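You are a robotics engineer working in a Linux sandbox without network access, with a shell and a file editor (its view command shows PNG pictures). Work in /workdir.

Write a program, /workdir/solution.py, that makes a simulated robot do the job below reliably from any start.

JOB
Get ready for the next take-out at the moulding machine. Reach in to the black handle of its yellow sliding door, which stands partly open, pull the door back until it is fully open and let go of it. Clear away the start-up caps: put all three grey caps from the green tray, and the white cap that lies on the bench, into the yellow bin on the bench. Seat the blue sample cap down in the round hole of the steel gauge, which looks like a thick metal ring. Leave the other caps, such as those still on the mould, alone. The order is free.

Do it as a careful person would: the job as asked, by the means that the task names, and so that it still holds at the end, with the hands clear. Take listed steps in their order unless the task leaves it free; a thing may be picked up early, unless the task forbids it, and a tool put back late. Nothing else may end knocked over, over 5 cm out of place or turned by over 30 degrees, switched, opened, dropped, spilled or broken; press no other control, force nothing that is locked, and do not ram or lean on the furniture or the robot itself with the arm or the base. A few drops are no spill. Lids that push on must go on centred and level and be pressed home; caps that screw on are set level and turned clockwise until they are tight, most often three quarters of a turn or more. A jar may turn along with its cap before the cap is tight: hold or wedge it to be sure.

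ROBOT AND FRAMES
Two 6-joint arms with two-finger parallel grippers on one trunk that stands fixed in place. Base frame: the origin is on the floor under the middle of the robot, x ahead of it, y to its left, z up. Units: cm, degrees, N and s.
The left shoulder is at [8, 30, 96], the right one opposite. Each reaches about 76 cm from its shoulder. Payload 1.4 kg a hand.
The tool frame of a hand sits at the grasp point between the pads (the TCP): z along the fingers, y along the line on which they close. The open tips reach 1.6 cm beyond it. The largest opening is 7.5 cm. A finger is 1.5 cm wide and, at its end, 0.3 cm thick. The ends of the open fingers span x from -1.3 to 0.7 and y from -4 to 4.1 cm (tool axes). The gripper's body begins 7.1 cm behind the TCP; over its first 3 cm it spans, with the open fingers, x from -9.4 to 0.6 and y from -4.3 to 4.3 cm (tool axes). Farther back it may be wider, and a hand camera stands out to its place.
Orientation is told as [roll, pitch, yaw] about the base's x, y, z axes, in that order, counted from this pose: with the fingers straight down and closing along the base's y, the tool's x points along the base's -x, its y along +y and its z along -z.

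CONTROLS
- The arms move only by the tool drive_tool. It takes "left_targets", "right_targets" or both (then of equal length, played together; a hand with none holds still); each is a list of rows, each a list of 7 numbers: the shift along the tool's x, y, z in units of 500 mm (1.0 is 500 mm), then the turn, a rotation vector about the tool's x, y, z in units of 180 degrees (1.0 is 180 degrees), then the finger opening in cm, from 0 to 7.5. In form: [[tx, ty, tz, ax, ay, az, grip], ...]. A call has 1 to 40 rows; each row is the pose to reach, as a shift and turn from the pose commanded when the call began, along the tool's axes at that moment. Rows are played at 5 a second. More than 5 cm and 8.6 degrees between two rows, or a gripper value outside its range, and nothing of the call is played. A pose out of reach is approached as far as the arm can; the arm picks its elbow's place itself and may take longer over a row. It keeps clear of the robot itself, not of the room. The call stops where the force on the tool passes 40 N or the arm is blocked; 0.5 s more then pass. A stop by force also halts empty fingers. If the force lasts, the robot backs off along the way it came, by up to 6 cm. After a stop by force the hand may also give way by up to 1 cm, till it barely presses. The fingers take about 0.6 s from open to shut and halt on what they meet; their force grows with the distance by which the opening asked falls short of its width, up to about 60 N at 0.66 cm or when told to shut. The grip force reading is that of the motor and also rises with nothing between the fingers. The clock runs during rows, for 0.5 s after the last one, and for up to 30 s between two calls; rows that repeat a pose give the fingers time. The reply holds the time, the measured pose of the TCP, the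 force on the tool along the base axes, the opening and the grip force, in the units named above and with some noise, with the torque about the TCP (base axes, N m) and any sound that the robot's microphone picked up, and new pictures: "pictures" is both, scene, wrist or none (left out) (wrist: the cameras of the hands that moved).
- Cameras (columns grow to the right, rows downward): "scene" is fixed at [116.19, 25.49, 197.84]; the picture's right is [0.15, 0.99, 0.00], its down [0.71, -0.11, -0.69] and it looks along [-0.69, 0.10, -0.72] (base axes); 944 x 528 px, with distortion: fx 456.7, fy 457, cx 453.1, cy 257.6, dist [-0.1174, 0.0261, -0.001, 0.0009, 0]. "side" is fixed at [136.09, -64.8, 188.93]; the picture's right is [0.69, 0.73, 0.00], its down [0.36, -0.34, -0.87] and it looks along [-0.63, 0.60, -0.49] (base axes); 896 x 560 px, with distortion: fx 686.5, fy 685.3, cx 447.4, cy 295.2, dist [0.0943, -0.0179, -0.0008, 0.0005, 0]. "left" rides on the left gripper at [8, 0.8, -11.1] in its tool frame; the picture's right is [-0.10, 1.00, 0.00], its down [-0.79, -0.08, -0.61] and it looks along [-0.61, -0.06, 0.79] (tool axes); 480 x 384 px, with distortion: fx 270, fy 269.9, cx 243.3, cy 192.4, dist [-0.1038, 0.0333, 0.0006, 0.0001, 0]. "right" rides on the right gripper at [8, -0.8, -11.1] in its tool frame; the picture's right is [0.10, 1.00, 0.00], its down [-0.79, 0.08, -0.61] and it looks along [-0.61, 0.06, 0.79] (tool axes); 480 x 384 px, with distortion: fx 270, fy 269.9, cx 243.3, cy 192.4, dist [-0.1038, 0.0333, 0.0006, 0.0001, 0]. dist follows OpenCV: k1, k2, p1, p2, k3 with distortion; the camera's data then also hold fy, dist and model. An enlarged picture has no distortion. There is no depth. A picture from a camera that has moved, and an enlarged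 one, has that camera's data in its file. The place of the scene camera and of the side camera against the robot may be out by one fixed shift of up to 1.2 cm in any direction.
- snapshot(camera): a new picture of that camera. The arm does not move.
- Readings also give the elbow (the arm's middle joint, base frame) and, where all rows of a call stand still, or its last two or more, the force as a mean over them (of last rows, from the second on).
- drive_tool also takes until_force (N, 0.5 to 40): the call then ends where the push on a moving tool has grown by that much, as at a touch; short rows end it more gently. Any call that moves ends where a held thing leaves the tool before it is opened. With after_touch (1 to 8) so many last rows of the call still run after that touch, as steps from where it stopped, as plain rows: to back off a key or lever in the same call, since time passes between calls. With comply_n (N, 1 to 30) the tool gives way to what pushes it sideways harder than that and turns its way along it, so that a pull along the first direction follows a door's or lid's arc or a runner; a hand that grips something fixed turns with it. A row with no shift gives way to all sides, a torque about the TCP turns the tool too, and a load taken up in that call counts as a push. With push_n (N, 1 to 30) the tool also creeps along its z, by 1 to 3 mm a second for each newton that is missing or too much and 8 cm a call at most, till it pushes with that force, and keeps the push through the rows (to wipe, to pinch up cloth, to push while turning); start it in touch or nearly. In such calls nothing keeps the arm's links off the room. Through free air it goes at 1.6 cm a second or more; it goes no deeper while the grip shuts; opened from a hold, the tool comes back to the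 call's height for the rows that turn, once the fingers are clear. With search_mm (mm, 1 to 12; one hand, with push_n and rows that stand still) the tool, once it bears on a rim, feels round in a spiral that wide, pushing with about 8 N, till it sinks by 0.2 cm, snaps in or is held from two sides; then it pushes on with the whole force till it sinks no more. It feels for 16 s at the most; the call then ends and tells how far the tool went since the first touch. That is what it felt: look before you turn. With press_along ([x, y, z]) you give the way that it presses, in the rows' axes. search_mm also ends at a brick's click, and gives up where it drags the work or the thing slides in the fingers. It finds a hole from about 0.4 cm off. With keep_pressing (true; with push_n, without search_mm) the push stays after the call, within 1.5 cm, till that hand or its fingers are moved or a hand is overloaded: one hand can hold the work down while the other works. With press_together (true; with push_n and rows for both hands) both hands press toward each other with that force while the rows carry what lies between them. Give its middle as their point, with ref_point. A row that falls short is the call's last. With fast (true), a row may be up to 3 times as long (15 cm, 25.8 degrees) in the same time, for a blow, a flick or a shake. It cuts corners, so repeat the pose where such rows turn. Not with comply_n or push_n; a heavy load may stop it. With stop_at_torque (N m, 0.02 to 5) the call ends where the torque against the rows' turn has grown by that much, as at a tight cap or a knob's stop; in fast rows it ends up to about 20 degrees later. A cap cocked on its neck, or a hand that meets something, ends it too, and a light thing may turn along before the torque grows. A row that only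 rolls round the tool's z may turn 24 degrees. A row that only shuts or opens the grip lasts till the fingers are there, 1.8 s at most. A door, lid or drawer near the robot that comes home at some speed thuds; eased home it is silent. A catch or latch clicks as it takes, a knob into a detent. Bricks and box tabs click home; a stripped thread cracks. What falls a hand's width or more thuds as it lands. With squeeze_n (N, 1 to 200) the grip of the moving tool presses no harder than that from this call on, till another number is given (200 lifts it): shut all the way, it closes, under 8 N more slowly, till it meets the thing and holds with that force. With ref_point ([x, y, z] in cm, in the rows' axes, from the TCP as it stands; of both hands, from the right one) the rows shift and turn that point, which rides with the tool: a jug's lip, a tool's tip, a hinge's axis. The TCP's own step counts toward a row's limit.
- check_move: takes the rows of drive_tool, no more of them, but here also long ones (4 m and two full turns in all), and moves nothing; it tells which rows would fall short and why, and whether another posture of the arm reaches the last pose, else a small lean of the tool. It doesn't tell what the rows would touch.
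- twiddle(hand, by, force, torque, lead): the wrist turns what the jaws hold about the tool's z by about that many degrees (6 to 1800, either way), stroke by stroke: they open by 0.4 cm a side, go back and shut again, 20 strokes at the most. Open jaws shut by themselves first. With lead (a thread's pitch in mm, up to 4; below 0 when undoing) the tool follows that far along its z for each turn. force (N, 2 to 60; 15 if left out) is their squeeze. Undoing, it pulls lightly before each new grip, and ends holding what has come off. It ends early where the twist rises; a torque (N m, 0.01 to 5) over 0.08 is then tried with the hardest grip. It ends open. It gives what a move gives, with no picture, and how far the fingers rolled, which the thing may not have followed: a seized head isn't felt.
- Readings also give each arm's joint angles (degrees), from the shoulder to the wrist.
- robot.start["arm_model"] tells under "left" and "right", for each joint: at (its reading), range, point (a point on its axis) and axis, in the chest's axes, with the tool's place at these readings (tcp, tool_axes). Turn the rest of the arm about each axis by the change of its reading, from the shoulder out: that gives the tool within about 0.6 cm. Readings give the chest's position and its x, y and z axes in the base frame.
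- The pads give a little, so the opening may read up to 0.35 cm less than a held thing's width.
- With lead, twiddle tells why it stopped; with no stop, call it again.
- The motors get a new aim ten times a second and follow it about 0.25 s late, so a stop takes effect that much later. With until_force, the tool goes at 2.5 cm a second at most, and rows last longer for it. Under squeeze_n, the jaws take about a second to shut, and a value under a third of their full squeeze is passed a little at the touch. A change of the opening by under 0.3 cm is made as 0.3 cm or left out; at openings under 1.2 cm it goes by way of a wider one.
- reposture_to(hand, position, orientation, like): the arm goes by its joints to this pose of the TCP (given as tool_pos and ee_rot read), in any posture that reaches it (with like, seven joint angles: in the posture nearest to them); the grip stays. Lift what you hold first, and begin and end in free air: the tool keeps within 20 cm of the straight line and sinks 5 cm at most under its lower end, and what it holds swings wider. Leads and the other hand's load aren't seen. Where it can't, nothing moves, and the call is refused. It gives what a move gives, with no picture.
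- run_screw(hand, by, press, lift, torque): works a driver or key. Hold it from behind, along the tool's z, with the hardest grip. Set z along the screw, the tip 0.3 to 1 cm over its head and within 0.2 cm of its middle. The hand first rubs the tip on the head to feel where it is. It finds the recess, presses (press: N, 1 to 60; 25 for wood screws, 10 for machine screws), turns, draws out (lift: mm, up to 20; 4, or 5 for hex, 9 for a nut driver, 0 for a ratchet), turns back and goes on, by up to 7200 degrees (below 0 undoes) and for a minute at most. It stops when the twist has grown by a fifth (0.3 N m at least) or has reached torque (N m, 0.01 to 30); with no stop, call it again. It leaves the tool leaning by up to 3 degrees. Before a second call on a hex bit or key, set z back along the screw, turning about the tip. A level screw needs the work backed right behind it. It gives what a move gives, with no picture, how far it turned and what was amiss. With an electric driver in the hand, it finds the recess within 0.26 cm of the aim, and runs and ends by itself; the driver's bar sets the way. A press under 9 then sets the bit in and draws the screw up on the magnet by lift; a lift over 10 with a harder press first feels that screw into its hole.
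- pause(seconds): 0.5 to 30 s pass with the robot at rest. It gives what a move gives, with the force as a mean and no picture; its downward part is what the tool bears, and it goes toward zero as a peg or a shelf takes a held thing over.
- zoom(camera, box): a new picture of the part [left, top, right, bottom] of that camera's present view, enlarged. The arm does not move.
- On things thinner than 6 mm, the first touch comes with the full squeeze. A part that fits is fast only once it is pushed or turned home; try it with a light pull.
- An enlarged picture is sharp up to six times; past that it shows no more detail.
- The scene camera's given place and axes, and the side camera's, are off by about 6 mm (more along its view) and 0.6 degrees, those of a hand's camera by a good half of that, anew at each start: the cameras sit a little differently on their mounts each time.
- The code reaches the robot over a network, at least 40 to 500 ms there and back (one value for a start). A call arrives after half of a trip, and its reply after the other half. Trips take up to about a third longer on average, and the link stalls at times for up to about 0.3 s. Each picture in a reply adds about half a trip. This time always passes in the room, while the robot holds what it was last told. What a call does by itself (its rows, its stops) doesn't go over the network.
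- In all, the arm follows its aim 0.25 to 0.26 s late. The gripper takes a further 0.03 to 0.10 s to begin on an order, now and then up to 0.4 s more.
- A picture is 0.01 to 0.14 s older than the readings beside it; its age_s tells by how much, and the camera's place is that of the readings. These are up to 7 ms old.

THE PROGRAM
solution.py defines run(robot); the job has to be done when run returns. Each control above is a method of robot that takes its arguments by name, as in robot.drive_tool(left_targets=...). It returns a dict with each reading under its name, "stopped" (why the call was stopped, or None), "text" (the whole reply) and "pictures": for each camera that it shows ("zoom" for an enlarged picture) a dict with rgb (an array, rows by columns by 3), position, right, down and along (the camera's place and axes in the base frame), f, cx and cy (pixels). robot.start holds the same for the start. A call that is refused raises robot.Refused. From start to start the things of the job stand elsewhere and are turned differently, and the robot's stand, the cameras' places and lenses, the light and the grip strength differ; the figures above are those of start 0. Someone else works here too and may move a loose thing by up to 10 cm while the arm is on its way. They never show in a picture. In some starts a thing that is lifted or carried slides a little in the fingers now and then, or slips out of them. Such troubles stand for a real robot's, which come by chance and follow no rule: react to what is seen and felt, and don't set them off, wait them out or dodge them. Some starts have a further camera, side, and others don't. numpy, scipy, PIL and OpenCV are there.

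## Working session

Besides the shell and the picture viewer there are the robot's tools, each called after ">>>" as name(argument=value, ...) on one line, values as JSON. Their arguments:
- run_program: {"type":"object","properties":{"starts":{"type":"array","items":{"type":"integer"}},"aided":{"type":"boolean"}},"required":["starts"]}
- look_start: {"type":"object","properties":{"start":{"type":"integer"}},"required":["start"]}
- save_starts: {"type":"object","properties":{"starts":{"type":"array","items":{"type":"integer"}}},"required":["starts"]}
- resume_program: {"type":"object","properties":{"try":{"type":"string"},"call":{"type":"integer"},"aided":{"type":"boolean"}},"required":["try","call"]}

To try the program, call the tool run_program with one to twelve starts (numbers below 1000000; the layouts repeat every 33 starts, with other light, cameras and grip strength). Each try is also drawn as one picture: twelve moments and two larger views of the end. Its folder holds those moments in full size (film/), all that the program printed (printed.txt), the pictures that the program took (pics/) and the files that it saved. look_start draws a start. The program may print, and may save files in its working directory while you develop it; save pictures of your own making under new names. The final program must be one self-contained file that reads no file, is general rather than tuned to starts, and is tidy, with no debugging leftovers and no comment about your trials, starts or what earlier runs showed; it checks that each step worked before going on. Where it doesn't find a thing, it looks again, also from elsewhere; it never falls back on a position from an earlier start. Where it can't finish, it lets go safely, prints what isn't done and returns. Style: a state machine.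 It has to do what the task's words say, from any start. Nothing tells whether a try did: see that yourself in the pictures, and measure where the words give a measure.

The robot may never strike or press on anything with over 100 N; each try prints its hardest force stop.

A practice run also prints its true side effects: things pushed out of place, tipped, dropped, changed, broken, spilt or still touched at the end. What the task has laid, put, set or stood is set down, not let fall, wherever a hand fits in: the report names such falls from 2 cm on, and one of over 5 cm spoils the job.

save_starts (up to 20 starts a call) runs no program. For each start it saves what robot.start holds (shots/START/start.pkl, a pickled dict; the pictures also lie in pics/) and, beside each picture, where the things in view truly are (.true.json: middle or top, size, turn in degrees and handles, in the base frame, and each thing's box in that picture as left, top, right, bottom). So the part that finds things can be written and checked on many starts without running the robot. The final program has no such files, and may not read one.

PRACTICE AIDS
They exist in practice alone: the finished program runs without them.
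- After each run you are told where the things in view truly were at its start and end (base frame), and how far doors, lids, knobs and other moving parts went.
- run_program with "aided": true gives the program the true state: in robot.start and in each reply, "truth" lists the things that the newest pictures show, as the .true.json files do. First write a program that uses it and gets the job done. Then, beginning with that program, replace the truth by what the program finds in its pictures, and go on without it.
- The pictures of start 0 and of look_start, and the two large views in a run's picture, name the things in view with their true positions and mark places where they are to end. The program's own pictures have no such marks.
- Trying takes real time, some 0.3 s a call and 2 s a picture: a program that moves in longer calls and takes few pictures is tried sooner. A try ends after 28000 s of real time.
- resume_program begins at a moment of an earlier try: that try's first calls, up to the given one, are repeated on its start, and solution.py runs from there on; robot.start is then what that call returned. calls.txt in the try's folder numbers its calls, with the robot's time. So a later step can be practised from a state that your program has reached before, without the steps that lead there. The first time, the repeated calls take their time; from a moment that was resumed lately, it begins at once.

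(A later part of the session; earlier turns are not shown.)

```bash
cd /workdir && cat parts/4_scene.py
```

```text
# ----------------------------------------------------------------------------- what is where

GOOD_FIT = 0.36
BALL = np.vstack([np.eye(3), -np.eye(3), block((-0.6, 0.6), (-0.6, 0.6), (-0.6, 0.6))])


class Scene:
    """The things on the bench and the true poses of hands and cameras, as the pictures show them."""

    def __init__(self, start, arms):
        self.belief, self.arms, self.things, self.door = Belief(), arms, [], None
        self.hands = {side: Frame(self.belief, arms[side].pose, 0.25, 2.0) for side in SIDES}
        self.last_look = {side: arms[side].pose for side in SIDES}
        self.cameras = {}
        for name, picture in start["pictures"].items():
            if name in SIDES:
                mount = inverse(arms[name].pose) @ camera_pose(picture)
                self.cameras[name] = Frame(self.belief, mount, 0.3, 0.35, parent=self.hands[name])
            else:
                self.cameras[name] = Frame(self.belief, camera_pose(picture), 0.9, 0.5)
        self.trial = Thing(self.belief, "trial", CAP, pose())
        self.calibrated = set()

    def all(self, kind):
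        return [thing for thing in self.things if thing.kind == kind and not thing.lost]

    def one(self, kind):
        return next(iter(self.all(kind)), None)

    def standing(self):
        """The things that are not in a hand."""
        return [thing for thing in self.things if not thing.lost and thing.kind != "held"]

    def floor_at(self, point):
        """The height at which a cap stands at this place."""
        under = [thing for thing in self.all("tray") + self.all("bin") + self.all("gauge")
                 if thing.holds(point, -thing.shape.wall - 1.0)]
        return BENCH + (under[0].shape.floor if under else 0.0)

    def hand(self, side):
        """Where a hand truly is."""
        return self.arms[side].pose @ self.hands[side].correction()

    def reading_for(self, side, T):
        """What a hand's pose reads when it truly is at T."""
        return T @ inverse(self.hands[side].correction())

    def view(self, name, picture):
        """Wrap a new picture and mask the robot in it."""
        for side in SIDES:
            self.hands[side].nominal = self.arms[side].pose
        view = View(picture, self.cameras[name])
        if name in SIDES:
            self.hands[name].nominal = camera_pose(picture) @ inverse(self.cameras[name].nominal)
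            self.drift(name)
            if name not in self.calibrated and "dist" in picture:
                self.calibrate(name, view)
        for side in SIDES:
            T, own = self.hands[side].pose, side == name
            for part in hand_parts(self.arms[side].gap, camera=not own):
                view.hide(carry(T, part), 0.2 if own else 1.5)
            if not own:
                for centre, radius in zip(place_arm(side, self.arms[side].joints)[1], LINK_RADIUS):
                    view.hide(centre + radius * BALL, 1.0)
        return view

    def drift(self, side):
        """A hand's error changes with its posture: let the estimate fade with the way since the last look."""
        before, now = self.last_look[side], self.hands[side].nominal
        way = length(place(now) - place(before)) + 40 * length(turn_between(before, now)) + 1
        kept, slot, belief = np.exp(-way / np.repeat((90.0, 600.0), 3)), self.hands[side].slot, self.belief
        belief.mean[slot] *= kept
        belief.cov[slot] *= kept[:, None]
        belief.cov[:, slot] *= kept
        self.hands[side].loosen(0.3 * np.sqrt(1 - kept[:3] ** 2), 2.0 * np.sqrt(1 - kept[3:] ** 2))
        self.last_look[side] = now

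    def calibrate(self, side, view):
        """Find how the camera sits on the hand, from the outlines of the fingers."""
        self.trial.shape = finger_edges(self.arms[side].gap)
        self.trial.reset(pose(), parent=self.hands[side])
        fit = Fit(view, [self.trial]).refine((18, 14, 10, 7, 5, 3, 3))
        if fit.quality[self.trial] > 0.45:
            fit.keep()
            self.calibrated.add(side)
        else:
            fit.undo()

    def observe(self, view, focus=None):
        """Update everything from a view.  The place of the thing in focus is taken from this view alone."""
        eye = view.camera.pose
        area = np.array(WORK_AREA)
        if view.camera.parent:
            reach = min(45.0, 3.2 * (eye[2, 3] - BENCH))
            area = np.clip(np.repeat(place(eye)[:2], 2) + reach * np.array([-1, 1, -1, 1]),
                           np.repeat(area[0::2], 2), np.repeat(area[1::2], 2))
        if self.door:
            area[3] = min(area[3], self.door.wall + 1)
        for thing in self.things:
            thing.seen = False
        if focus:
            focus.loosen((0.7, 0.7, 0), (0, 0, 0 if focus.shape.round else 2))
        self.observe_boxes(view, area)
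        if min(area[1] - area[0], area[3] - area[2]) > 10:
            self.observe_rounds(view, area)

    def observe_boxes(self, view, area):
        sightings = {}
        for kind, shape, colour in (("tray", TRAY, "green"), ("bin", BIN, "yellow")):
            if view.camera.pose[2, 3] > BENCH + shape.height + 14:
                found = find_box(view, shape, colour, area)
                T = self.confirm(view, shape, found[1], 0.3 if self.one(kind) else 0.5) if found else None
                if T is not None:
                    thing = next((thing for thing in self.things if thing.kind == kind), None) or self.add(kind, shape, T)
                    sightings[thing] = T if axes(T)[:, 0] @ axes(thing.pose)[:, 0] > 0 else T @ pose(axes=spin(2, 180))
        self.absorb(view, sightings, self.all("tray") + self.all("bin"))

    def observe_rounds(self, view, area):
        for cap in self.all("held"):
            view.hide(carry(cap.pose, CAP_POINTS), 0.5)
        gauges, caps = find_rounds(view, area)
        sightings, boxes, gauge = {}, self.all("tray") + self.all("bin"), None
        for _, xy in gauges[:3]:
            T = pose((*xy, BENCH))
            if not any(box.holds(place(T), 2.0) for box in boxes) and (T := self.confirm(view, GAUGE, T, 0.5)) is not None:
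                gauge = next((thing for thing in self.things if thing.kind == "gauge"), None) or self.add("gauge", GAUGE, T)
                sightings[gauge] = T
                break
        found = []
        for _, xy in caps:
            T = pose((*xy, self.floor_at((*xy, BENCH))))
            colour, brightness = cap_colour(view, T)
            rings = [place(sightings[gauge])] if gauge else [thing.place for thing in self.all("gauge")]
            if colour is None or any(box.holds(place(T), 1.5) for box in self.all("bin")) or (
                    colour == "plain" and any(length(ring[:2] - xy) < 4.5 for ring in rings)):
                continue
            if (T := self.confirm(view, CAP, T, 0.5)) is not None:
                found.append((colour, brightness, T))
        self.pair_caps(view, found, sightings)
        self.absorb(view, sightings, self.all("gauge") + self.all("plain") + self.all("blue"))

    def pair_caps(self, view, found, sightings):
        """Tell which known cap each find is: the one at its place, else one that has left its place, else a new one."""
        for limit in (2.8, 99.0):
            while True:
                pairs = [(length(cap.place - place(T)), k, n) for k, (colour, _, T) in enumerate(found)
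                         for n, cap in enumerate(self.things) if cap.kind == colour and cap not in sightings
                         and (limit < 3 or cap.lost or self.in_plain_sight(view, cap))]
                if not pairs or min(pairs)[0] > limit:
                    break
                _, k, n = min(pairs)
                sightings[self.things[n]] = found.pop(k)[2]
        for colour, brightness, T in found:
            sightings[self.add(colour, CAP, T)] = T

    def add(self, kind, shape, T):
        thing = Thing(self.belief, kind, shape, T)
        self.things.append(thing)
        self.put(thing, T, 3.0)
        return thing

    def put(self, thing, T, spread):
        """Forget where a thing was: it stands level at about this pose."""
        heading = 0.0 if thing.shape.round else np.degrees(np.arctan2(T[1, 0], T[0, 0]))
        height = self.floor_at(place(T)) if thing.shape is CAP else BENCH
        thing.reset(pose((T[0, 3], T[1, 3], height), spin(2, heading)),
                    (spread, spread, 0.05), (0, 0, 0 if thing.shape.round else 3 * spread))
        thing.lost = False

    def in_plain_sight(self, view, thing):
        """Whether this view would surely show the thing at its place."""
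        sight = place(view.camera.pose) - thing.place - thing.shape.height * UP
        rim = visible_edges(view, thing, self.standing())[thing.shape.kinds == RIM]
        return sight[2] > 0.35 * length(sight) and rim.mean() > (0.75 if thing.shape.round else 0.45)

    def confirm(self, view, shape, T, least_share):
        """Fit a shape to the edges near a rough pose.  Gives the pose at which it appears, or None."""
        sight = place(view.camera.pose) - place(T) - shape.height * UP
        if sight[2] < 0.27 * length(sight):
            return None
        self.trial.shape = shape
        self.trial.reset(T, (1.0, 1.0, 0.15), (0, 0, 0 if shape.round else 3))
        reach = float(np.clip((0.35 if shape.round else 0.8) * view.scale(place(T)), 3, 12))
        others = [thing for thing in self.standing() if thing.shape is not shape and thing.shape.height >= shape.height]
        fit = Fit(view, [self.trial], others).refine(np.geomspace(reach, 2, 4))
        seen = inverse(view.camera.pose) @ self.trial.pose
        fit.undo()
        good = fit.quality[self.trial] > GOOD_FIT + 0.06 and fit.share[self.trial] > least_share
        return view.camera.pose @ seen if good else None

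    def absorb(self, view, sightings, expected):
        """Fit the sighted things, and the others expected in view, all together with the camera."""
        fresh = set()
        for thing, T in sightings.items():
            fit = Fit(view, [thing]).seed({thing: T})
            moved = thing.lost or fit.surprise() > 16
            fit.undo()
            if moved:
                self.put(thing, T, 3.0)
                fresh.add(thing)
        things = list(sightings) + [thing for thing in expected if thing not in sightings]
        while things:
            fit = Fit(view, things, self.standing())
            seeds = {thing: T for thing, T in sightings.items() if thing in things}
            fit = fit.seed(seeds).refine((6, 4, 3, 2, 2)) if seeds else fit.refine((14, 10, 7, 5, 3, 2, 2))
            poor = [thing for thing in things if fit.quality[thing] < GOOD_FIT or fit.share[thing] < 0.2]
            if not any(fit.share[thing] for thing in poor):
                fit.keep()
                things = [thing for thing in things if thing not in poor]
                break
            fit.undo()
            for thing in poor:
                if thing in sightings and thing not in fresh:
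                    self.put(thing, sightings[thing], 3.0)
                    fresh.add(thing)
                else:
                    things.remove(thing)
        for thing in things:
            thing.seen = True
        for thing in expected:
            if not thing.seen and thing not in sightings and self.in_plain_sight(view, thing):
                thing.lost = True
```

```bash
cd /workdir && cat parts/5_arm.py parts/6_plan.py; cat src/off.py src/rec.py; cat solution.py build.py
```

```text
# ----------------------------------------------------------------------------- driving an arm

FRICTION_LAG = np.array([0.15, 0.65, 0.48, 0.25, 0.35, 0.27])     # degrees by which each joint trails its aim


class Arm:
    """One arm: its readings, and moves along joint paths that make up for the joints' friction."""

    def __init__(self, robot, side):
        self.robot, self.side = robot, side
        self.read(robot.start)
        self.aim, self.aim_known, self.grip = self.pose, False, float(np.clip(self.gap, 0, WIDEST))
        self.lag, self.bias = FRICTION_LAG.copy(), np.zeros(6)

    def read(self, reply):
        self.reply, side = reply, self.side
        turned = Rotation.from_euler("xyz", reply[f"{side}_ee_rot"], degrees=True).as_matrix()
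        self.pose = pose(reply[f"{side}_tool_pos"], turned @ FINGERS_DOWN)
        self.gap, self.force = reply[f"{side}_finger_gap"], np.array(reply[f"{side}_wrist_force"])
        read = reply[f"{side}_joint angles"]
        sign = -1 if side == "left" else 1
        coarse = np.array([sign * read[0], read[1], read[3], read[4], sign * (90 - read[5]), sign * read[6]])
        fine = solve_arm(side, self.pose)
        self.joints = fine if np.abs(fine - coarse).max() < 0.5 else coarse

    def anchor(self):
        """In free air, command the present pose outright, so that the aim is known exactly again."""
        if not self.aim_known:
            reply, side, here = self.reply, self.side, self.pose
            try:
                self.read(self.robot.reposture_to(hand=side, position=list(reply[f"{side}_tool_pos"]),
                                                  orientation=list(reply[f"{side}_ee_rot"]),
                                                  like=list(reply[f"{side}_joint angles"])))
                self.aim, self.aim_known = here, True
            except self.robot.Refused:
                pass

    def drive(self, aims, grip=None, **options):
        """Play one row for each aim; tells whether all were played."""
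        self.grip = self.grip if grip is None else grip
        for first in range(0, len(aims), 40):
            part = np.array(aims[first:first + 40])
            rows = np.c_[place(inverse(self.aim) @ part) / 50, turn_between(self.aim, part) / np.pi,
                         np.full(len(part), self.grip)]
            self.read(self.robot.drive_tool(**{f"{self.side}_targets": rows.tolist()}, **options))
            if self.reply["stopped"]:
                self.aim, self.aim_known = self.pose, False
                return False
            self.aim = part[-1]
        return True

    def follow(self, legs, step=3.0, grip=None, free=True):
        """Go along legs (joint paths), easing in and out of each, by at most step cm a row."""
        path = [self.joints]
        for leg in legs:
            leg = np.vstack([path[-1], leg])
            poses = place_arm(self.side, leg)[0]
            way = np.r_[0, np.cumsum(np.maximum(length(np.diff(place(poses), axis=0)) / step,
                                                length(turn_between(poses[:-1], poses[1:])) / 0.1) + 1e-6)]
            shares = np.linspace(0, 1, int(1.3 * way[-1]) + 2)[1:]
            shares = (shares + shares ** 2 * (3 - 2 * shares)) / 2
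            path += list(np.stack([np.interp(shares * way[-1], way, column) for column in leg.T], 1))
        sense, joints = np.zeros(6), []
        for before, after in zip(path, path[1:]):
            sense = np.clip(sense + (after - before) / 0.12, -1, 1)
            joints.append(np.clip(after + self.bias + sense * self.lag, JOINT_LOW - 1, JOINT_HIGH + 1))
        aims = list(place_arm(self.side, np.array(joints))[0])
        ease = length(place(aims[0]) - place(self.aim)) / 4 + length(turn_between(self.aim, aims[0])) / 0.13
        aims = list(between(self.aim, aims[0], np.linspace(0, 1, int(ease) + 2)[1:-1])) + aims if ease > 1 else aims
        done = self.drive(aims + aims[-1:], grip)
        if done and free and self.aim_known:
            short = np.clip(path[-1] - self.joints, -0.5, 0.5) * (np.abs(sense) == 1)
            self.bias = np.clip(self.bias + 0.15 * short, -0.6, 0.6)
            self.lag = np.clip(self.lag + 0.15 * short * sense, 0.3 * FRICTION_LAG, 2 * FRICTION_LAG)
        return done

    def line(self, start, goal):
        """The joint path of a straight way between two poses, or None if it leaves the reach."""
        path = solve_arm(self.side, between(start, goal, np.linspace(0, 1, int(length(place(goal) - place(start))) + 3)[1:]))
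        return path if joint_room(path).min() > -1 else None

    def go(self, goal, step=1.0, grip=None, free=True):
        """Go straight to a pose."""
        path = self.line(self.pose, goal)
        return path is not None and self.follow([path], step, grip, free)

    def settle(self, goal, tolerance=0.15, tries=3):
        """Correct the last millimetres to a pose."""
        for _ in range(tries):
            if length(place(goal) - place(self.pose)) > tolerance:
                self.go(goal)

    def open(self, gap):
        self.drive([self.aim] * 4, gap)

    def shut(self, squeeze):
        self.drive([self.aim] * 5, 0.0, squeeze_n=squeeze)


# ----------------------------------------------------------------------------- planning

FAR = 5.0                                                   # clearances are not told apart beyond this
TRUNK = np.array([[-10.0, -44.0, 0.0], [18.5, 44.0, 89.5]])     # a box round the robot's own stand


def search(cost, low, high, count=1200, rounds=5):
    """The cheapest point of a box and its cost, by sampling that closes in on the best few."""
    rng, low, high = np.random.default_rng(0), np.array(low, float), np.array(high, float)
    points = rng.uniform(low, high, (count, len(low)))
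    costs = cost(points)
    for k in range(rounds):
        best = np.argsort(costs)[:16 // (k + 1) + 1]
        near = np.repeat(points[best], count // 4 // len(best), 0)
        near = np.clip(near + rng.normal(size=near.shape) * (high - low) * 0.08 * 0.6 ** k, low, high)
        points, costs = np.vstack([points[best], near]), np.r_[costs[best], cost(near)]
    return points[costs.argmin()], costs.min()


def lack(value, wanted):
    """The square of the share by which a value falls short of what is wanted."""
    return np.maximum(1 - value / wanted, 0) ** 2


def lifted(side, T, rise):
    """Poses straight above the given ones, leaning further forward where the arm needs it to reach."""
    outward = (place(T) - SHOULDER[side]) * (1, 1, 0)
    hinge = np.cross(outward / length(outward)[..., None], UP)
    tries = np.array([pose(place(T) + np.multiply.outer(rise, UP), turn(hinge * np.radians(extra)) @ axes(T))
                      for extra in (0, 3, 6, 10, 15, 22, 30)])
    room = np.minimum(joint_room(solve_arm(side, tries)), 5)
    return np.take_along_axis(tries, room.argmax(0)[None, ..., None, None], 0)[0]


class Planner:
    """Finds poses and ways for one arm that it reaches and that keep clear of everything."""

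    def __init__(self, scene, side):
        self.scene, self.side, self.arm = scene, side, scene.arms[side]

    def joints(self, T):
        return solve_arm(self.side, self.scene.reading_for(self.side, T))

    def lifted(self, T, rise):
        return lifted(self.side, self.scene.reading_for(self.side, T), rise) @ self.scene.hands[self.side].correction()

    def point_room(self, points, skip=(), solid=False):
        """Least distance of each row of points from the things, the machine and the robot's stand."""
        points = points.astype(np.float32)
        x, y, z = np.moveaxis(points, -1, 0)
        outside = np.maximum(np.maximum(x - TRUNK[1, 0], np.abs(y) - TRUNK[1, 1]), z - TRUNK[1, 2])
        room = np.minimum(outside, FAR)
        if self.scene.door and self.scene.door not in skip:
            room = np.minimum(room, self.scene.door.clearance(points))
        for thing in self.scene.standing():
            if thing not in skip:
                (cx, cy, cz), span = thing.place, length(thing.shape.half) + FAR
                near = (z < cz + thing.shape.height + FAR) & (np.abs(x - cx) < span) & (np.abs(y - cy) < span)
                local = carry(inverse(thing.pose).astype(np.float32), points[near])
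                room[near] = np.minimum(room[near], thing.shape.clearance(local, solid and thing.shape is CAP))
        return room.min(-1)

    def link_room(self, q):
        """Least distance of the arm's links from the machine, the bench things and the other arm."""
        balls, other = place_arm(self.side, q)[1], self.scene.arms[SIDES[self.side == "left"]]
        room = balls[..., 2] - (BENCH + BIN.height)
        if self.scene.door:
            room = np.minimum(room, self.scene.door.clearance(balls))
        theirs = np.vstack([place_arm(other.side, other.joints)[1], carry(other.pose, np.array([[-3, 0, -4.0]]))])
        room = np.minimum(room, length(balls[..., None, :] - theirs).min(-1) - 12)
        return np.minimum((room - LINK_RADIUS).min(-1), FAR)

    def room(self, T, gap, held=None, skip=(), bench=0.0):
        """Clearance of the arm at hand poses, with a cap at the pose `held` in the hand; below zero out of reach."""
        q = self.joints(T)
        room = np.full(len(T), -9.0)
        ok = joint_room(q) > 0
        if ok.any():
            points = carry(T[ok], hand_points(round(gap * 2) / 2))
            room[ok] = np.minimum.reduce([self.point_room(points, skip), self.link_room(q[ok]),
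                                          points[..., 2].min(-1) - BENCH + bench])
            if held is not None:
                points = carry(T[ok] @ held, CAP_POINTS)
                room[ok] = np.minimum.reduce([room[ok], self.point_room(points, skip, solid=True),
                                              points[..., 2].min(-1) - BENCH + bench])
        return room

    def strain(self, T):
        """A cost for postures near the limits of the joints; very high beyond them."""
        q = self.joints(T)
        room = joint_room(q)
        return np.where(room > 1.5, 2 * lack(room, 16) + np.nan_to_num(q[:, 4] / 60) ** 2 + np.nan_to_num(q[:, 5] / 110) ** 2, 500)

    def route(self, goal, gap, held=None, skip=()):
        """Legs of a clear way from the present pose to a goal, going over things where needed; None if there is none."""
        here = self.scene.hand(self.side)
        ends = self.room(np.array([here, goal]), gap, held, skip)
        best = (-np.inf, None)
        rises = sorted(((a, b) for a in (0, 3, 6, 10, 15) for b in (0, 3, 6, 10, 15)), key=sum)
        for detour in (False, True):
            for first, last in rises:
                up, down = self.lifted(here, float(first)), self.lifted(goal, float(last))
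                stops = [self.arm.joints, self.joints(up), self.joints(down), self.joints(goal)]
                if detour:
                    stops.insert(2, np.r_[(stops[1][0] + stops[2][0]) / 2, 0, 85, 50, 0, 0])
                if joint_room(np.array(stops[1:])).min() < 0:
                    continue
                legs = [np.linspace(a, b, int(np.abs(b - a).max() / 1.5) + 3)[1:] for a, b in zip(stops, stops[1:])
                        if np.abs(b - a).max() > 0.6] or [stops[-1][None]]
                poses = place_arm(self.side, np.vstack(legs))[0] @ self.scene.hands[self.side].correction()
                wanted = np.minimum.reduce([np.full(len(poses), 2.2)] + [
                    min(end, 2.2) - 0.3 + 0.25 * length((place(poses) - place(T))[:, :2]) for end, T in zip(ends, (here, goal))])
                spare = (self.room(poses, gap, held, skip) - wanted).min()
                if spare >= 0:
                    return legs
                best = max(best, (spare, legs), key=lambda option: option[0])
        return best[1] if best[0] > -0.8 else None

    def lookout(self, point, gap, held=None, distance=27.0, aside=0.0):
        """A hand pose from which the camera sees a point well, as steeply as the reach allows."""
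        mount = self.scene.cameras[self.side].correction()
        mount = self.scene.cameras[self.side].nominal @ mount
        bearing = np.degrees(np.arctan2(*(point - SHOULDER[self.side])[1::-1]))

        def poses(x):
            R = hand_axes(x[:, 0], x[:, 1])
            sight = R @ (-np.sin(0.28), 0, np.cos(0.28))
            return pose(point - x[:, 2:] * sight - R @ place(mount), R)

        def cost(x):
            T = poses(x)
            return (self.strain(T) + 30 * lack(self.room(T, gap, held), 4.5) + (x[:, 1] / 25) ** 2
                    + ((x[:, 0] - bearing - aside) / 25) ** 2 + ((x[:, 2] - distance) / 6) ** 2)

        x, least = search(cost, (bearing - 60, -20, distance - 5), (bearing + 60, 50, distance + 25), 400, 3)
        return poses(x[None])[0] if least < 40 else None
import sys,pickle,time,types; sys.path.insert(0,'/workdir/src')
import numpy as np,cv2,main,kin
from main import *
from lay import layout
from mont import mont
np.set_printoptions(precision=2,suppress=True,linewidth=170,sign=' ')
def fake(r,h):
    T=pose(*kin.pose(r,h));return types.SimpleNamespace(pose=T,gap=r[h+'_finger_gap'],joints=solve_arm(h,T))
def draw(view,sc,k=1):
    im=cv2.resize((view.image*(0.6+0.4*view.free[...,None])).astype(np.uint8)[...,::-1],None,fx=k,fy=k,interpolation=cv2.INTER_CUBIC)
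    for t in sc.things:
        ok=visible_edges(view,t,sc.standing())
        col=(255,0,255) if t.lost else (0,0,255) if t.seen else (0,200,255)
        if ok.any():
          for u in (view.project(carry(t.pose,t.shape.points[ok]))+.5)*k-.5: cv2.circle(im,tuple((u*8).astype(int).tolist()),8,col,-1,cv2.LINE_AA,3)
    return im
def errors(sc,L):
    true={'tray':[L['tray']],'bin':[L['bin'][:2]],'gauge':[L['gauge']],'blue':[L['blue']],'plain':L['grey']+[L['white']]}
    out=[];E=[]
    for k,P in true.items():
        got=[t.place[:2] for t in sc.all(k)]
        for p in P:
            e=min([g-p for g in got],key=np.linalg.norm,default=np.array([99,99.]))
            if length(e)>3.5: out.append('MISS '+k)
            else:E.append(e)
        out+=['FALSE %s %s'%(k,g) for g in got if min(length(g-np.array(P)))>3.5]
    E=np.array(E) if E else np.zeros((1,2))
    return out,E.mean(0),length(E-E.mean(0)).max()
def replay(run):
    """yields (camera, picture, arms) for each picture of a recorded run"""
    log=pickle.load(open(f'/workdir/runs/{run}/log.pkl','rb'));st=log[0][2];arms={h:fake(st,h) for h in SIDES}
    yield st,arms
    for cam,p in st['pictures'].items(): yield cam,p
    for name,kw,r in log[1:]:
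        if 'left_tool_pos' in r: arms.update({h:fake(r,h) for h in SIDES})
        for cam,p in r.get('pictures',{}).items(): yield (kw['camera'] if cam=='zoom' else cam),p
import pickle,time,numpy as np
class Rec:
    """development wrapper that records every call"""
    def __init__(s,robot): s.robot=robot;s.start=robot.start;s.Refused=robot.Refused;s.log=[('start',{},robot.start)]
    def __getattr__(s,name):
        def call(**kw):
            r=getattr(s.robot,name)(**kw);s.log.append((name,kw,r));return r
        return call
    def note(s,*a): s.log.append(('note',a,{}))
    def save(s): pickle.dump(s.log,open('log.pkl','wb'))
import sys; sys.path.insert(0,'/workdir/src')
from main import *
from rec import Rec
def run(robot):
    robot=Rec(robot)
    try: go(robot)
    finally: robot.save()
def go(robot):
    arms={h:Arm(robot,h) for h in SIDES};L,R=arms['left'],arms['right'];sc=Scene(robot.start,arms)
    def fol(a,q,**k):
        a.follow([np.linspace(a.joints,q,20)[1:]],**k);robot.note('q',a.side,q,a.joints,place_arm(a.side,a.joints)[0],a.aim,a.lag.copy(),a.bias.copy())
    def zoom(cam,P):
        v=View(robot.start['pictures'][cam],sc.cameras[cam]);u=v.project(P);h,w=v.free.shape
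        robot.zoom(camera=cam,box=[int(max(u[:,0].min(),0)),int(max(u[:,1].min(),0)),int(min(u[:,0].max(),w)),int(min(u[:,1].max(),h))])
    L.anchor();R.anchor()
    fol(R,np.array([-50,-10,80,60,0,0.]))
    fol(L,solve_arm('left',pose((36,26,114),hand_axes(42,65))));robot.snapshot(camera='left')
    T=robot.start['truth'];H=np.array([t for t in T if 'door' in t['name']][0]['handles'][0])
    for cam in('scene','side'): zoom(cam,block((24,82),(-32,min(H[1],62)),(74,82)))
    az=55 if H[0]<60 else 35
    for d,a,lean in((22,az,80),(12,az,90 if H[0]<60 else 98)):
        Rr=hand_axes(a,lean);fol(L,solve_arm('left',pose(H-d*Rr[:,2]-[0,0,2],Rr)));robot.snapshot(camera='left')
    fol(L,solve_arm('left',pose((36,26,114),hand_axes(20,45))))
    sc.door=type('D',(),dict(wall=H[1]+3,clearance=lambda s,p:np.minimum(H[1]+3-p[...,1],np.hypot(np.hypot(p[...,0]-H[0],p[...,1]-H[1]),np.maximum(110-p[...,2],0))-2)))()
    for t in T:
        S={'green cap tray':TRAY,'yellow regrind bin':BIN}.get(t['name'])
        if S: sc.add('tray' if S is TRAY else 'bin',S,pose(t['centre'],spin(2,t['yaw'])))
    caps=sorted([t['centre'] for t in T if t['name']=='ribbed cap' and t['centre'][2]<80],key=lambda c:c[1])
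    g=lambda n:[t['centre'] for t in T if t['name']==n][0]
    for h,P in(('left',caps[-1]),('left',g('cup gauge')),('left',caps[2]),('left',g('yellow regrind bin')),('left',None),('right',caps[0]),('right',g('yellow regrind bin'))):
        a=arms[h];pl=Planner(sc,h)
        if P is None: fol(a,np.array([0,-10,80,60,0,0.]));continue
        G=pl.lookout(np.array(P),7.5);legs=None if G is None else pl.route(G,7.5)
        if legs is None: print('no way',h,P,G is None);continue
        a.follow(legs);robot.note('q',a.side,legs[-1][-1],a.joints,a.pose,a.aim,a.lag.copy(),a.bias.copy());robot.snapshot(camera=h)
    print(np.round([L.lag,L.bias],2).tolist())
import glob,sys
open('/workdir/src/main.py','w').write(''.join(open(f).read() for f in sorted(glob.glob('/workdir/parts/*.py'))))
```

```bash
cd /workdir && cat parts/1_geometry.py; cat src/lay.py; python3 src/lay.py
```

```text
"""Get the moulding machine ready for the next take-out.

The robot pulls the sliding door fully open, sets the start-up caps down in the
yellow bin and seats the blue sample cap in the gauge.  One Kalman filter holds
the places of the things together with the errors of the hands and cameras, and
every picture updates it.  Grasps and ways are searched against a model of the
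arm, and a state machine (class Job) runs the steps and checks each of them.

Units: cm, N and s; joint angles and headings in degrees, other turns in radians.
Poses are 4 x 4 matrices, and most functions take whole stacks of them.
"""
from functools import lru_cache
from itertools import combinations

import cv2
import numpy as np
from scipy.spatial.transform import Rotation

SIDES = ("left", "right")
UP = np.array([0.0, 0.0, 1.0])
BENCH = 74.0                                # height of the bench top
WORK_AREA = (18.0, 95.0, -45.0, 75.0)       # x and y limits of where things are sought


# ----------------------------------------------------------------------------- poses

def pose(position=(0, 0, 0), axes=np.eye(3)):
    position, axes = np.asarray(position, float), np.asarray(axes, float)
    T = np.zeros(np.broadcast_shapes(position.shape[:-1], axes.shape[:-2]) + (4, 4))
    T[..., :3, :3], T[..., :3, 3], T[..., 3, 3] = axes, position, 1
    return T


def place(T):
    return T[..., :3, 3]


def axes(T):
    return T[..., :3, :3]


def inverse(T):
    back = np.swapaxes(axes(T), -1, -2)
    return pose(-(back @ place(T)[..., None])[..., 0], back)


def carry(T, points):
    """Rows of points, taken from the frame T into its parent's frame."""
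    return points @ np.swapaxes(axes(T), -1, -2) + place(T)[..., None, :]


def turn(vector):
    return Rotation.from_rotvec(vector).as_matrix()


def turn_between(A, B):
    """The rotation vector, in A's axes, that turns A into B."""
    return Rotation.from_matrix(np.swapaxes(axes(A), -1, -2) @ axes(B)).as_rotvec()


def spin(axis, degrees):
    """Rotation matrices about the x (0), y (1) or z (2) axis."""
    angle = np.radians(degrees)
    i, j = (axis + 1) % 3, (axis + 2) % 3
    R = np.zeros(np.shape(angle) + (3, 3))
    R[..., axis, axis], R[..., i, i], R[..., j, j] = 1, np.cos(angle), np.cos(angle)
    R[..., j, i], R[..., i, j] = np.sin(angle), -np.sin(angle)
    return R


def shifted(T, by):
    return pose(place(T) + by, axes(T))


def between(A, B, shares):
    """Poses on the straight way from A to B."""
    shares = np.asarray(shares, float)[:, None]
    return pose(place(A) + shares * (place(B) - place(A)), axes(A) @ turn(shares * turn_between(A, B)))


def length(vectors):
    return np.linalg.norm(vectors, axis=-1)


def tilt(T):
    """How far a frame's z axis is from upright, in degrees."""
    return np.degrees(np.arccos(np.clip(T[..., 2, 2], -1, 1)))


# ----------------------------------------------------------------------------- the arm's build

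FINGERS_DOWN = np.diag([-1.0, 1.0, -1.0])
SHOULDER = {"left": np.array([6.0, 30.0, 96.0]), "right": np.array([6.0, -30.0, 96.0])}
SHOULDER_OFFSET, UPPER_ARM, FOREARM, WRIST, HAND, HAND_OFFSET = 2.0, 26.40, 25.22, 7.40, 16.63, 4.40
FOREARM_BEND = 13.76
JOINT_LOW = np.array([-148.0, -88.0, 16.0, -86.0, -88.0, -118.0])
JOINT_HIGH = np.array([148.0, 118.0, 175.0, 86.0, 88.0, 118.0])
WIDEST = 7.5


def hand_axes(heading, lean):
    """Tool axes with a level closing line and the fingers leaning forward from straight down."""
    return spin(2, heading) @ spin(1, -np.asarray(lean)) @ FINGERS_DOWN


def solve_arm(side, T):
    """Joint angles (base, shoulder, elbow, pitch, swing, roll) for tool poses; NaN out of reach."""
    wrist = place(T) - HAND * T[..., :3, 2] - HAND_OFFSET * T[..., :3, 0] - SHOULDER[side]
    base = np.degrees(np.arctan2(wrist[..., 1], wrist[..., 0]))
    R = spin(2, -base) @ axes(T)
    pitch = (np.degrees(np.arctan2(R[..., 0, 2], R[..., 2, 2])) + 70) % 360 - 70
    swing = np.degrees(np.arcsin(np.clip(R[..., 1, 2], -1, 1)))
    R = spin(1, -pitch) @ R
    roll = np.degrees(np.arctan2(-R[..., 0, 1], R[..., 0, 0]))
    out = length(wrist[..., :2]) - SHOULDER_OFFSET - WRIST * np.sin(np.radians(pitch))
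    up = wrist[..., 2] - WRIST * np.cos(np.radians(pitch))
    cosine = (out ** 2 + up ** 2 - UPPER_ARM ** 2 - FOREARM ** 2) / (2 * UPPER_ARM * FOREARM)
    bend = np.arccos(np.where(np.abs(cosine) <= 1, cosine, np.nan))
    shoulder = np.degrees(np.arctan2(out, up) - np.arctan2(FOREARM * np.sin(bend), UPPER_ARM + FOREARM * np.cos(bend)))
    elbow = np.degrees(bend) + FOREARM_BEND
    return np.stack([base, shoulder, elbow, pitch - shoulder - elbow, swing, roll], -1)


def joint_room(q):
    """Degrees left to the nearest joint limit; far below zero out of reach."""
    return np.nan_to_num(np.minimum(q - JOINT_LOW, JOINT_HIGH - q).min(-1), nan=-99.0)


def place_arm(side, q):
    """The tool pose, and the centres of balls that cover the links, for joint angles."""
    base, shoulder, elbow, pitch, swing, roll = np.moveaxis(q, -1, 0)
    plane = spin(2, base)

    def along(angle):
        return (plane @ spin(1, angle))[..., 2]

    root = SHOULDER[side] + SHOULDER_OFFSET * plane[..., 0]
    middle = root + UPPER_ARM * along(shoulder)
    knee = middle + 7.5 * along(shoulder + elbow - 55)
    wrist = middle + FOREARM * along(shoulder + elbow - FOREARM_BEND)
    hinge = wrist + WRIST * along(shoulder + elbow + pitch)
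    R = plane @ spin(1, shoulder + elbow + pitch) @ spin(0, -swing) @ spin(2, roll)
    links = ((root, middle, 6), (knee, wrist, 6), (wrist, hinge, 2), (hinge, hinge + 6 * R[..., 2], 3))
    balls = [a + (b - a) * (k + 1) / n for a, b, n in links for k in range(n)] + [root, knee]
    balls.append(hinge - 5 * (plane @ spin(1, shoulder + elbow + pitch))[..., 0])
    return pose(hinge + HAND * R[..., 2] + HAND_OFFSET * R[..., 0], R), np.stack(balls, -2)


LINK_RADIUS = np.array([4.5] * 13 + [4.0, 3.5, 3.5, 3.5] + [5.5, 4.5, 4.5])


def block(xs, ys, zs):
    return np.array([(x, y, z) for x in xs for y in ys for z in zs], float)


def hand_parts(gap, camera=False):
    """The gripper as convex pieces, each given by its corners in the tool frame."""
    g = gap / 2
    sections = [block((0.7, back), (g, g + thick), (z,)) for z, back, thick in
                ((1.6, -0.4, 0.25), (-1.0, -3.0, 0.67), (-3.2, -5.2, 1.56), (-4.8, -9.3, 2.25), (-6.0, -9.3, 2.4))]
    finger = [np.vstack(pair) for pair in zip(sections, sections[1:])]
    wide = max(g + 2.4, 4.6)
    parts = finger + [part * (1, -1, 1) for part in finger]
    parts += [block((0.7, -9.4), (-wide, wide), (-5.6, -7.0)), block((0.3, -9.4), (-4.6, 4.6), (-7.0, -8.3)),
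              block((-1.5, -7.3), (-3.2, 3.2), (-8.3, -14.0))]
    if camera:
        parts += [block((7.0, 10.2), (-2.4, 2.4), (-10.3, -13.5)), block((-1.5, 7.0), (-1.3, 1.3), (-11.2, -12.6))]
    return parts


@lru_cache(maxsize=None)
def hand_points(gap):
    """Points spread over the gripper and its camera, for testing clearances."""
    points = np.vstack([part for part in hand_parts(gap, camera=True)] +
                       [np.linspace(a, b, int(length(b - a) / 0.4) + 2)
                        for part in hand_parts(gap, camera=True) for a, b in combinations(part, 2)])
    cell = np.where(points[:, 2:] > -1.1, 0.5, np.where(points[:, 2:] > -6.1, 1.1, 1.8))
    return points[np.unique(np.c_[np.round(points / cell), cell], axis=0, return_index=True)[1]]


# ----------------------------------------------------------------------------- shapes of the things

RIM, FOOT, DARK = range(3)


class Edges:
    """Points on the visible edges of a shape, each with its direction, outward normal, band width and kind."""

    def __init__(self, rows):
        rows = np.vstack(rows)
        self.points, self.tangents, self.normals = rows[:, 0:3], rows[:, 3:6], rows[:, 6:9]
        self.widths, self.kinds = rows[:, 9], rows[:, 10].astype(int)


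class Vessel(Edges):
    """An open vessel with upright walls, whose plan is a rounded rectangle or a circle."""

    def __init__(self, half, corner, wall, height, floor, count, lines):
        self.half, self.corner, self.wall, self.height, self.floor = np.array(half), corner, wall, height, floor
        self.round = corner == half[0]
        self.plan, self.outward = self.outline(count)
        super().__init__([np.c_[self.plan - inset * self.outward + z * UP, np.cross(UP, self.outward), self.outward,
                                np.tile((width, kind), (count, 1))] for inset, z, width, kind in lines])

    def outline(self, count):
        normals = spin(2, np.arange(0.5, 361))[..., 0]
        points = np.sign(normals) * np.r_[self.half - self.corner, 0] + self.corner * normals
        way = np.r_[0, np.cumsum(length(np.diff(points, axis=0)))]
        at = (np.arange(count) + 0.5) * way[-1] / count
        return [np.stack([np.interp(at, way, column) for column in table.T], 1) for table in (points, normals)]

    def beyond(self, points):
        """How far points lie outside the outer wall, seen from above."""
        x = np.abs(points[..., 0]) - (self.half[0] - self.corner)
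        y = np.abs(points[..., 1]) - (self.half[1] - self.corner)
        return np.hypot(np.maximum(x, 0), np.maximum(y, 0)) + np.minimum(np.maximum(x, y), 0) - self.corner

    def clearance(self, points, solid=False):
        """Distance of points from the wall (or the whole body, if solid); below zero inside."""
        aside, above = self.beyond(points), points[..., 2] - self.height
        if not solid:
            aside = np.abs(aside + self.wall / 2) - self.wall / 2
        return np.hypot(np.maximum(aside, 0), np.maximum(above, 0)) + np.minimum(np.maximum(aside, above), 0)


CAP = Vessel((2.85, 2.85), 2.85, 0.2, 2.6, 0.15, 48, [(0.11, 2.6, 0.12, RIM), (0.03, 0.05, 0, FOOT)])
GAUGE = Vessel((4.6, 4.6), 4.6, 1.7, 2.0, 0.4, 56, [(0.06, 1.97, 0, RIM), (1.62, 1.97, 0, RIM), (0, 0.05, 0, FOOT)])
TRAY = Vessel((14.73, 10.76), 1.39, 0.6, 3.5, 0.4, 120, [(0.3, 3.5, 0.6, RIM)])
BIN = Vessel((10.18, 8.21), 1.35, 0.6, 10.0, 0.4, 96, [(0.3, 10.0, 0.6, RIM), (0.2, 0.1, 0, FOOT)])
CAP_POINTS = np.vstack([CAP.plan[::3], CAP.plan[::3] + CAP.height * UP, CAP.plan[::6] / 2])


def finger_edges(gap):
    """The outlines of the two fingers as the hand's camera sees them."""
    g, rows = gap / 2, []
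    depths = np.linspace(1.3, -4.6, 14)
    thickness = np.interp(-depths, (-1.5, -0.5, 1.0, 2.5, 4.0, 5.0), (0.235, 0.424, 0.669, 1.26, 1.9, 2.3))
    lines = [(np.c_[np.full(14, 0.7), g + thickness, depths], (0, 1, 0)),
             (np.linspace((-0.6, g - 0.063, 1.3), (-5.0, g + 0.261, -3.1), 14), (0, -1, 0)),
             (np.linspace((0.7, g + 0.12, 1.5), (0.7, g + 0.18, 1.5), 3), (0, 0, 1))]
    for points, normal in lines:
        tangents = np.gradient(points, axis=0)
        row = np.c_[points, tangents / length(tangents)[:, None], np.tile((*normal, 0, DARK), (len(points), 1))]
        rows += [row, row * ((1, -1, 1) * 3 + (1, 1))]
    return Edges(rows)
import json,glob,pickle,numpy as np
def things(s):
    T={}
    for f in sorted(glob.glob(f'/workdir/shots/{s}/pics/000_*.true.json')):
        for t in json.load(open(f))['things']:
            T[(t['name'],tuple(t.get('centre',t.get('top'))))]=t
    return list(T.values())
def layout(s):
    T=things(s);g=lambda n:[t for t in T if t['name']==n]
    tray=g('green cap tray')[0];b=g('yellow regrind bin')[0];ga=g('cup gauge')[0];d=g('yellow safety door')
    caps=[t for t in g('ribbed cap') if t['centre'][2]<80]
    grey=[t['centre'][:2] for t in caps if t['foot_top_z'][0]>74.2]
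    rest=sorted([t['centre'][:2] for t in caps if t['foot_top_z'][0]<74.2],key=lambda c:c[1])
    return dict(handle=d[0]['handles'][0] if d else None,tray=tray['centre'][:2],bin=b['centre'][:2]+[b['yaw']],gauge=ga['centre'][:2],grey=grey,white=rest[0],blue=rest[-1])
if __name__=='__main__':
    for s in range(33):
        L=layout(s);st=pickle.load(open(f'/workdir/shots/{s}/start.pkl','rb'))
        print(s,'H',L['handle'][:2] if L['handle'] else None,'T',L['tray'],'B',L['bin'],'W',L['white'],'Bl',L['blue'],'cam',np.round(st['pictures']['scene']['position']),np.round(st['pictures']['side']['position']))
0 H [54.2, 65.3] T [57.0, 21.4] B [62.6, -1.3, 0.0] W [33.7, 10.9] Bl [46.0, 38.0] cam [116.  25. 198.] [136. -65. 189.]
1 H [54.2, 50.3] T [57.0, 20.1] B [60.9, -8.5, 60.0] W [38.5, -11.9] Bl [49.9, 35.5] cam [132.  12. 171.] [ 99. -48. 182.]
2 H [54.2, 50.3] T [57.0, 12.2] B [73.5, -14.5, 171.0] W [34.7, -4.9] Bl [41.7, 30.4] cam [129. -13. 184.] [190. -32. 223.]
3 H [49.2, 65.3] T [48.1, 32.0] B [58.3, 9.1, 6.0] W [30.7, -1.7] Bl [35.7, 60.6] cam [-54.  48. 181.] [124.  -7. 181.]
4 H [49.2, 65.3] T [55.8, 32.0] B [65.8, 3.2, -139.0] W [42.2, 16.2] Bl [33.0, 47.3] cam [120.  43. 195.] [144. -38. 208.]
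5 H [49.2, 60.3] T [52.0, 22.6] B [58.1, -1.7, -23.0] W [38.5, -5.1] Bl [30.2, 38.1] cam [ 74. -65. 180.] [185.  24. 228.]
6 H [54.2, 50.3] T [57.0, 21.5] B [62.8, -3.7, -110.0] W [44.0, -11.1] Bl [38.3, 37.7] cam [123.  18. 184.] [ 44. -55. 199.]
7 H [49.2, 70.3] T [52.0, 30.7] B [57.4, 6.3, 93.0] W [29.7, 19.4] Bl [33.2, 58.8] cam [127.   7. 180.] [ 54. -69. 180.]
8 H [49.2, 65.3] T [52.0, 28.4] B [60.7, 4.9, 19.0] W [32.3, 5.0] Bl [39.8, 51.3] cam [125. -24. 174.] [118.  48. 191.]
9 H [74.2, 40.3] T [70.2, 7.0] B [76.3, -20.8, -55.0] W [57.4, -22.6] Bl [54.7, 36.2] cam [135.  12. 186.] [ 63. -71. 186.]
10 H [49.2, 65.3] T [52.0, 27.0] B [59.8, 6.3, 0.0] W [32.9, 13.0] Bl [41.4, 55.8] cam [152.  63. 197.] [100. -50. 178.]
11 H [49.2, 65.3] T [52.0, 26.6] B [56.1, 0.7, 2.0] W [36.7, 8.8] Bl [30.7, 40.0] cam [128.  29. 229.] [ 65. -40. 205.]
12 H [54.2, 65.3] T [61.8, 32.0] B [67.5, 0.8, 171.0] W [37.8, 2.8] Bl [39.6, 43.7] cam [149.  16. 219.] [108. -50. 177.]
13 H [54.2, 50.3] T [47.4, 17.0] B [53.9, -12.8, -148.0] W [33.4, -7.5] Bl [32.5, 34.9] cam [ 97. -60. 221.] [173. -59. 212.]
14 H [54.2, 50.3] T [49.6, 17.0] B [58.4, -7.2, -146.0] W [34.0, 0.9] Bl [41.4, 47.4] cam [102.  15. 202.] [ 41. -71. 230.]
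15 H [49.2, 60.3] T [48.7, 27.0] B [61.8, -3.3, 36.0] W [39.6, 2.0] Bl [38.9, 54.6] cam [182.  38. 234.] [111.  -1. 199.]
16 H [49.2, 60.3] T [52.0, 17.1] B [58.0, -4.9, 0.0] W [28.6, 2.8] Bl [30.4, 40.1] cam [124.  30. 181.] [ 70. -44. 201.]
17 H [54.2, 50.3] T [57.0, 6.2] B [63.0, -15.8, 0.0] W [41.6, -14.5] Bl [43.2, 37.3] cam [110. -18. 191.] [133.  49. 217.]
18 H [49.2, 60.3] T [46.7, 27.0] B [62.9, -3.1, 60.0] W [28.6, 11.4] Bl [37.8, 55.3] cam [110. -35. 185.] [184.  40. 232.]
19 H [49.2, 65.3] T [46.7, 32.0] B [64.3, 3.2, -132.0] W [40.9, 9.8] Bl [34.5, 54.1] cam [135.  31. 179.] [196.  37. 222.]
20 H [49.2, 65.3] T [52.0, 21.4] B [58.0, -0.6, 0.0] W [34.9, -3.4] Bl [43.4, 50.0] cam [102. -31. 191.] [107.  63. 191.]
21 H [49.2, 65.3] T [52.0, 21.9] B [58.0, -0.1, 0.0] W [35.8, 3.1] Bl [41.8, 49.1] cam [103. -20. 196.] [156.  51. 194.]
22 H [49.2, 65.3] T [57.4, 32.0] B [75.8, 6.1, 152.0] W [41.3, -0.7] Bl [46.8, 61.3] cam [175.  28. 196.] [200. -34. 218.]
23 H [49.2, 65.3] T [48.5, 32.0] B [60.1, 4.5, -81.0] W [42.8, 3.8] Bl [38.6, 54.3] cam [-59.  53. 171.] [135.  27. 170.]
24 H [49.2, 65.3] T [55.9, 32.0] B [57.6, 8.9, 179.0] W [35.8, 20.5] Bl [48.0, 51.7] cam [ 98. -21. 199.] [105. -82. 196.]
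25 H [74.2, 40.3] T [66.4, 7.0] B [74.9, -23.4, 8.0] W [57.7, -17.7] Bl [64.7, 35.7] cam [129. -35. 176.] [ 77. -69. 184.]
26 H [49.2, 65.3] T [47.8, 32.0] B [59.0, 5.4, 87.0] W [30.5, 13.9] Bl [31.4, 48.8] cam [156.   2. 198.] [185.  58. 221.]
27 H [49.2, 60.3] T [41.1, 27.0] B [59.9, -0.3, 160.0] W [31.4, -1.6] Bl [39.0, 56.6] cam [158. -92. 207.] [110. -49. 170.]
28 H [69.2, 55.3] T [61.5, 22.0] B [64.8, -5.4, 3.0] W [47.8, 4.2] Bl [49.2, 45.6] cam [120. -45. 168.] [141.  24. 168.]
29 H [69.2, 55.3] T [72.0, 14.9] B [73.6, -7.1, -4.0] W [50.0, -13.9] Bl [61.5, 47.4] cam [126. -25. 184.] [ 85. -97. 199.]
30 H [49.2, 65.3] T [56.5, 32.0] B [61.5, 2.9, -165.0] W [37.1, 11.3] Bl [34.1, 53.7] cam [118.  36. 195.] [105. -26. 195.]
31 H [49.2, 65.3] T [56.5, 32.0] B [63.6, 6.3, 19.0] W [29.7, 13.8] Bl [36.3, 39.3] cam [108.  48. 202.] [-51.  60. 229.]
32 H [54.2, 65.3] T [57.0, 20.7] B [63.0, -1.3, 0.0] W [46.1, 2.2] Bl [47.3, 45.4] cam [102.  -6. 205.] [ 76. -70. 173.]
```

View /workdir/start0/pics/000_side.png

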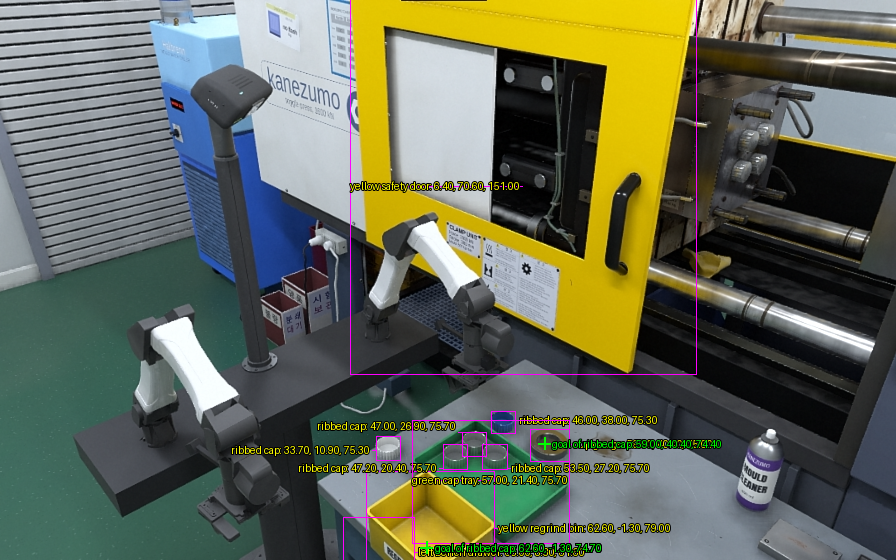

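```bash
cd /workdir && python3 - <<'E'
import numpy as np
np.set_printoptions(precision=2,suppress=True,linewidth=170)
R=np.load('rows.npy');print(R.shape)
for iscap in (1,0):
  for tr in (1,0):
    r=R[(R[:,2]==iscap)&(R[:,3]==tr)]
    print('cap' if iscap else 'gauge','true' if tr else 'false',len(r))
    for c,n in ((4,'ring'),(5,'rim'),(6,'foot'),(7,'share'),(10,'px')):
        print('   ',n,np.nanpercentile(r[:,c],[1,5,25,50,75,95,99]))
E
ls runs/012_start1/pics
```

```text
(344, 12)
cap true 137
    ring [0.51 0.62 0.73 0.76 0.81 0.87 0.91]
    rim [0.68 0.76 0.82 0.85 0.88 0.91 0.93]
    foot [0.03 0.24 0.48 0.63 0.76 0.9  0.93]
    share [0.54 0.66 1.   1.   1.   1.   1.  ]
    px [ 5.34  6.01  7.55  8.52  9.26  9.84 10.13]
cap false 86
    ring [0.31 0.31 0.33 0.35 0.38 0.57 0.62]
    rim [0.09 0.22 0.32 0.4  0.52 0.64 0.68]
    foot [-0.13 -0.09  0.03  0.16  0.5   0.68  0.9 ]
    share [0.54 0.58 0.87 1.   1.   1.   1.  ]
    px [ 3.46  3.92  6.08  7.47  8.63  9.98 10.31]
gauge true 31
    ring [0.5  0.62 0.73 0.76 0.79 0.81 0.83]
    rim [0.73 0.76 0.83 0.87 0.89 0.93 0.94]
    foot [0.84 0.89 0.94 0.96 0.96 0.97 0.97]
    share [0.53 0.6  1.   1.   1.   1.   1.  ]
    px [4.78 6.23 7.17 7.7  8.45 9.84 9.91]
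gauge false 90
    ring [0.31 0.32 0.47 0.5  0.53 0.57 0.58]
    rim [0.32 0.39 0.48 0.51 0.55 0.59 0.63]
    foot [-0.21 -0.14  0.11  0.34  0.48  0.61  0.83]
    share [0.53 0.61 0.83 0.93 1.   1.   1.  ]
    px [ 4.76  5.9   7.62  8.72  9.43  9.89 10.18]
000_left.json
000_left.png
000_right.json
000_right.png
000_scene.json
000_scene.png
000_side.json
000_side.png
006_left.json
006_left.png
008_zoom.json
008_zoom.png
009_zoom.json
009_zoom.png
011_left.json
011_left.png
014_left.json
014_left.png
018_left.json
018_left.png
020_left.json
020_left.png
023_left.json
023_left.png
025_left.json
025_left.png
030_right.json
030_right.png
032_right.json
032_right.png
```

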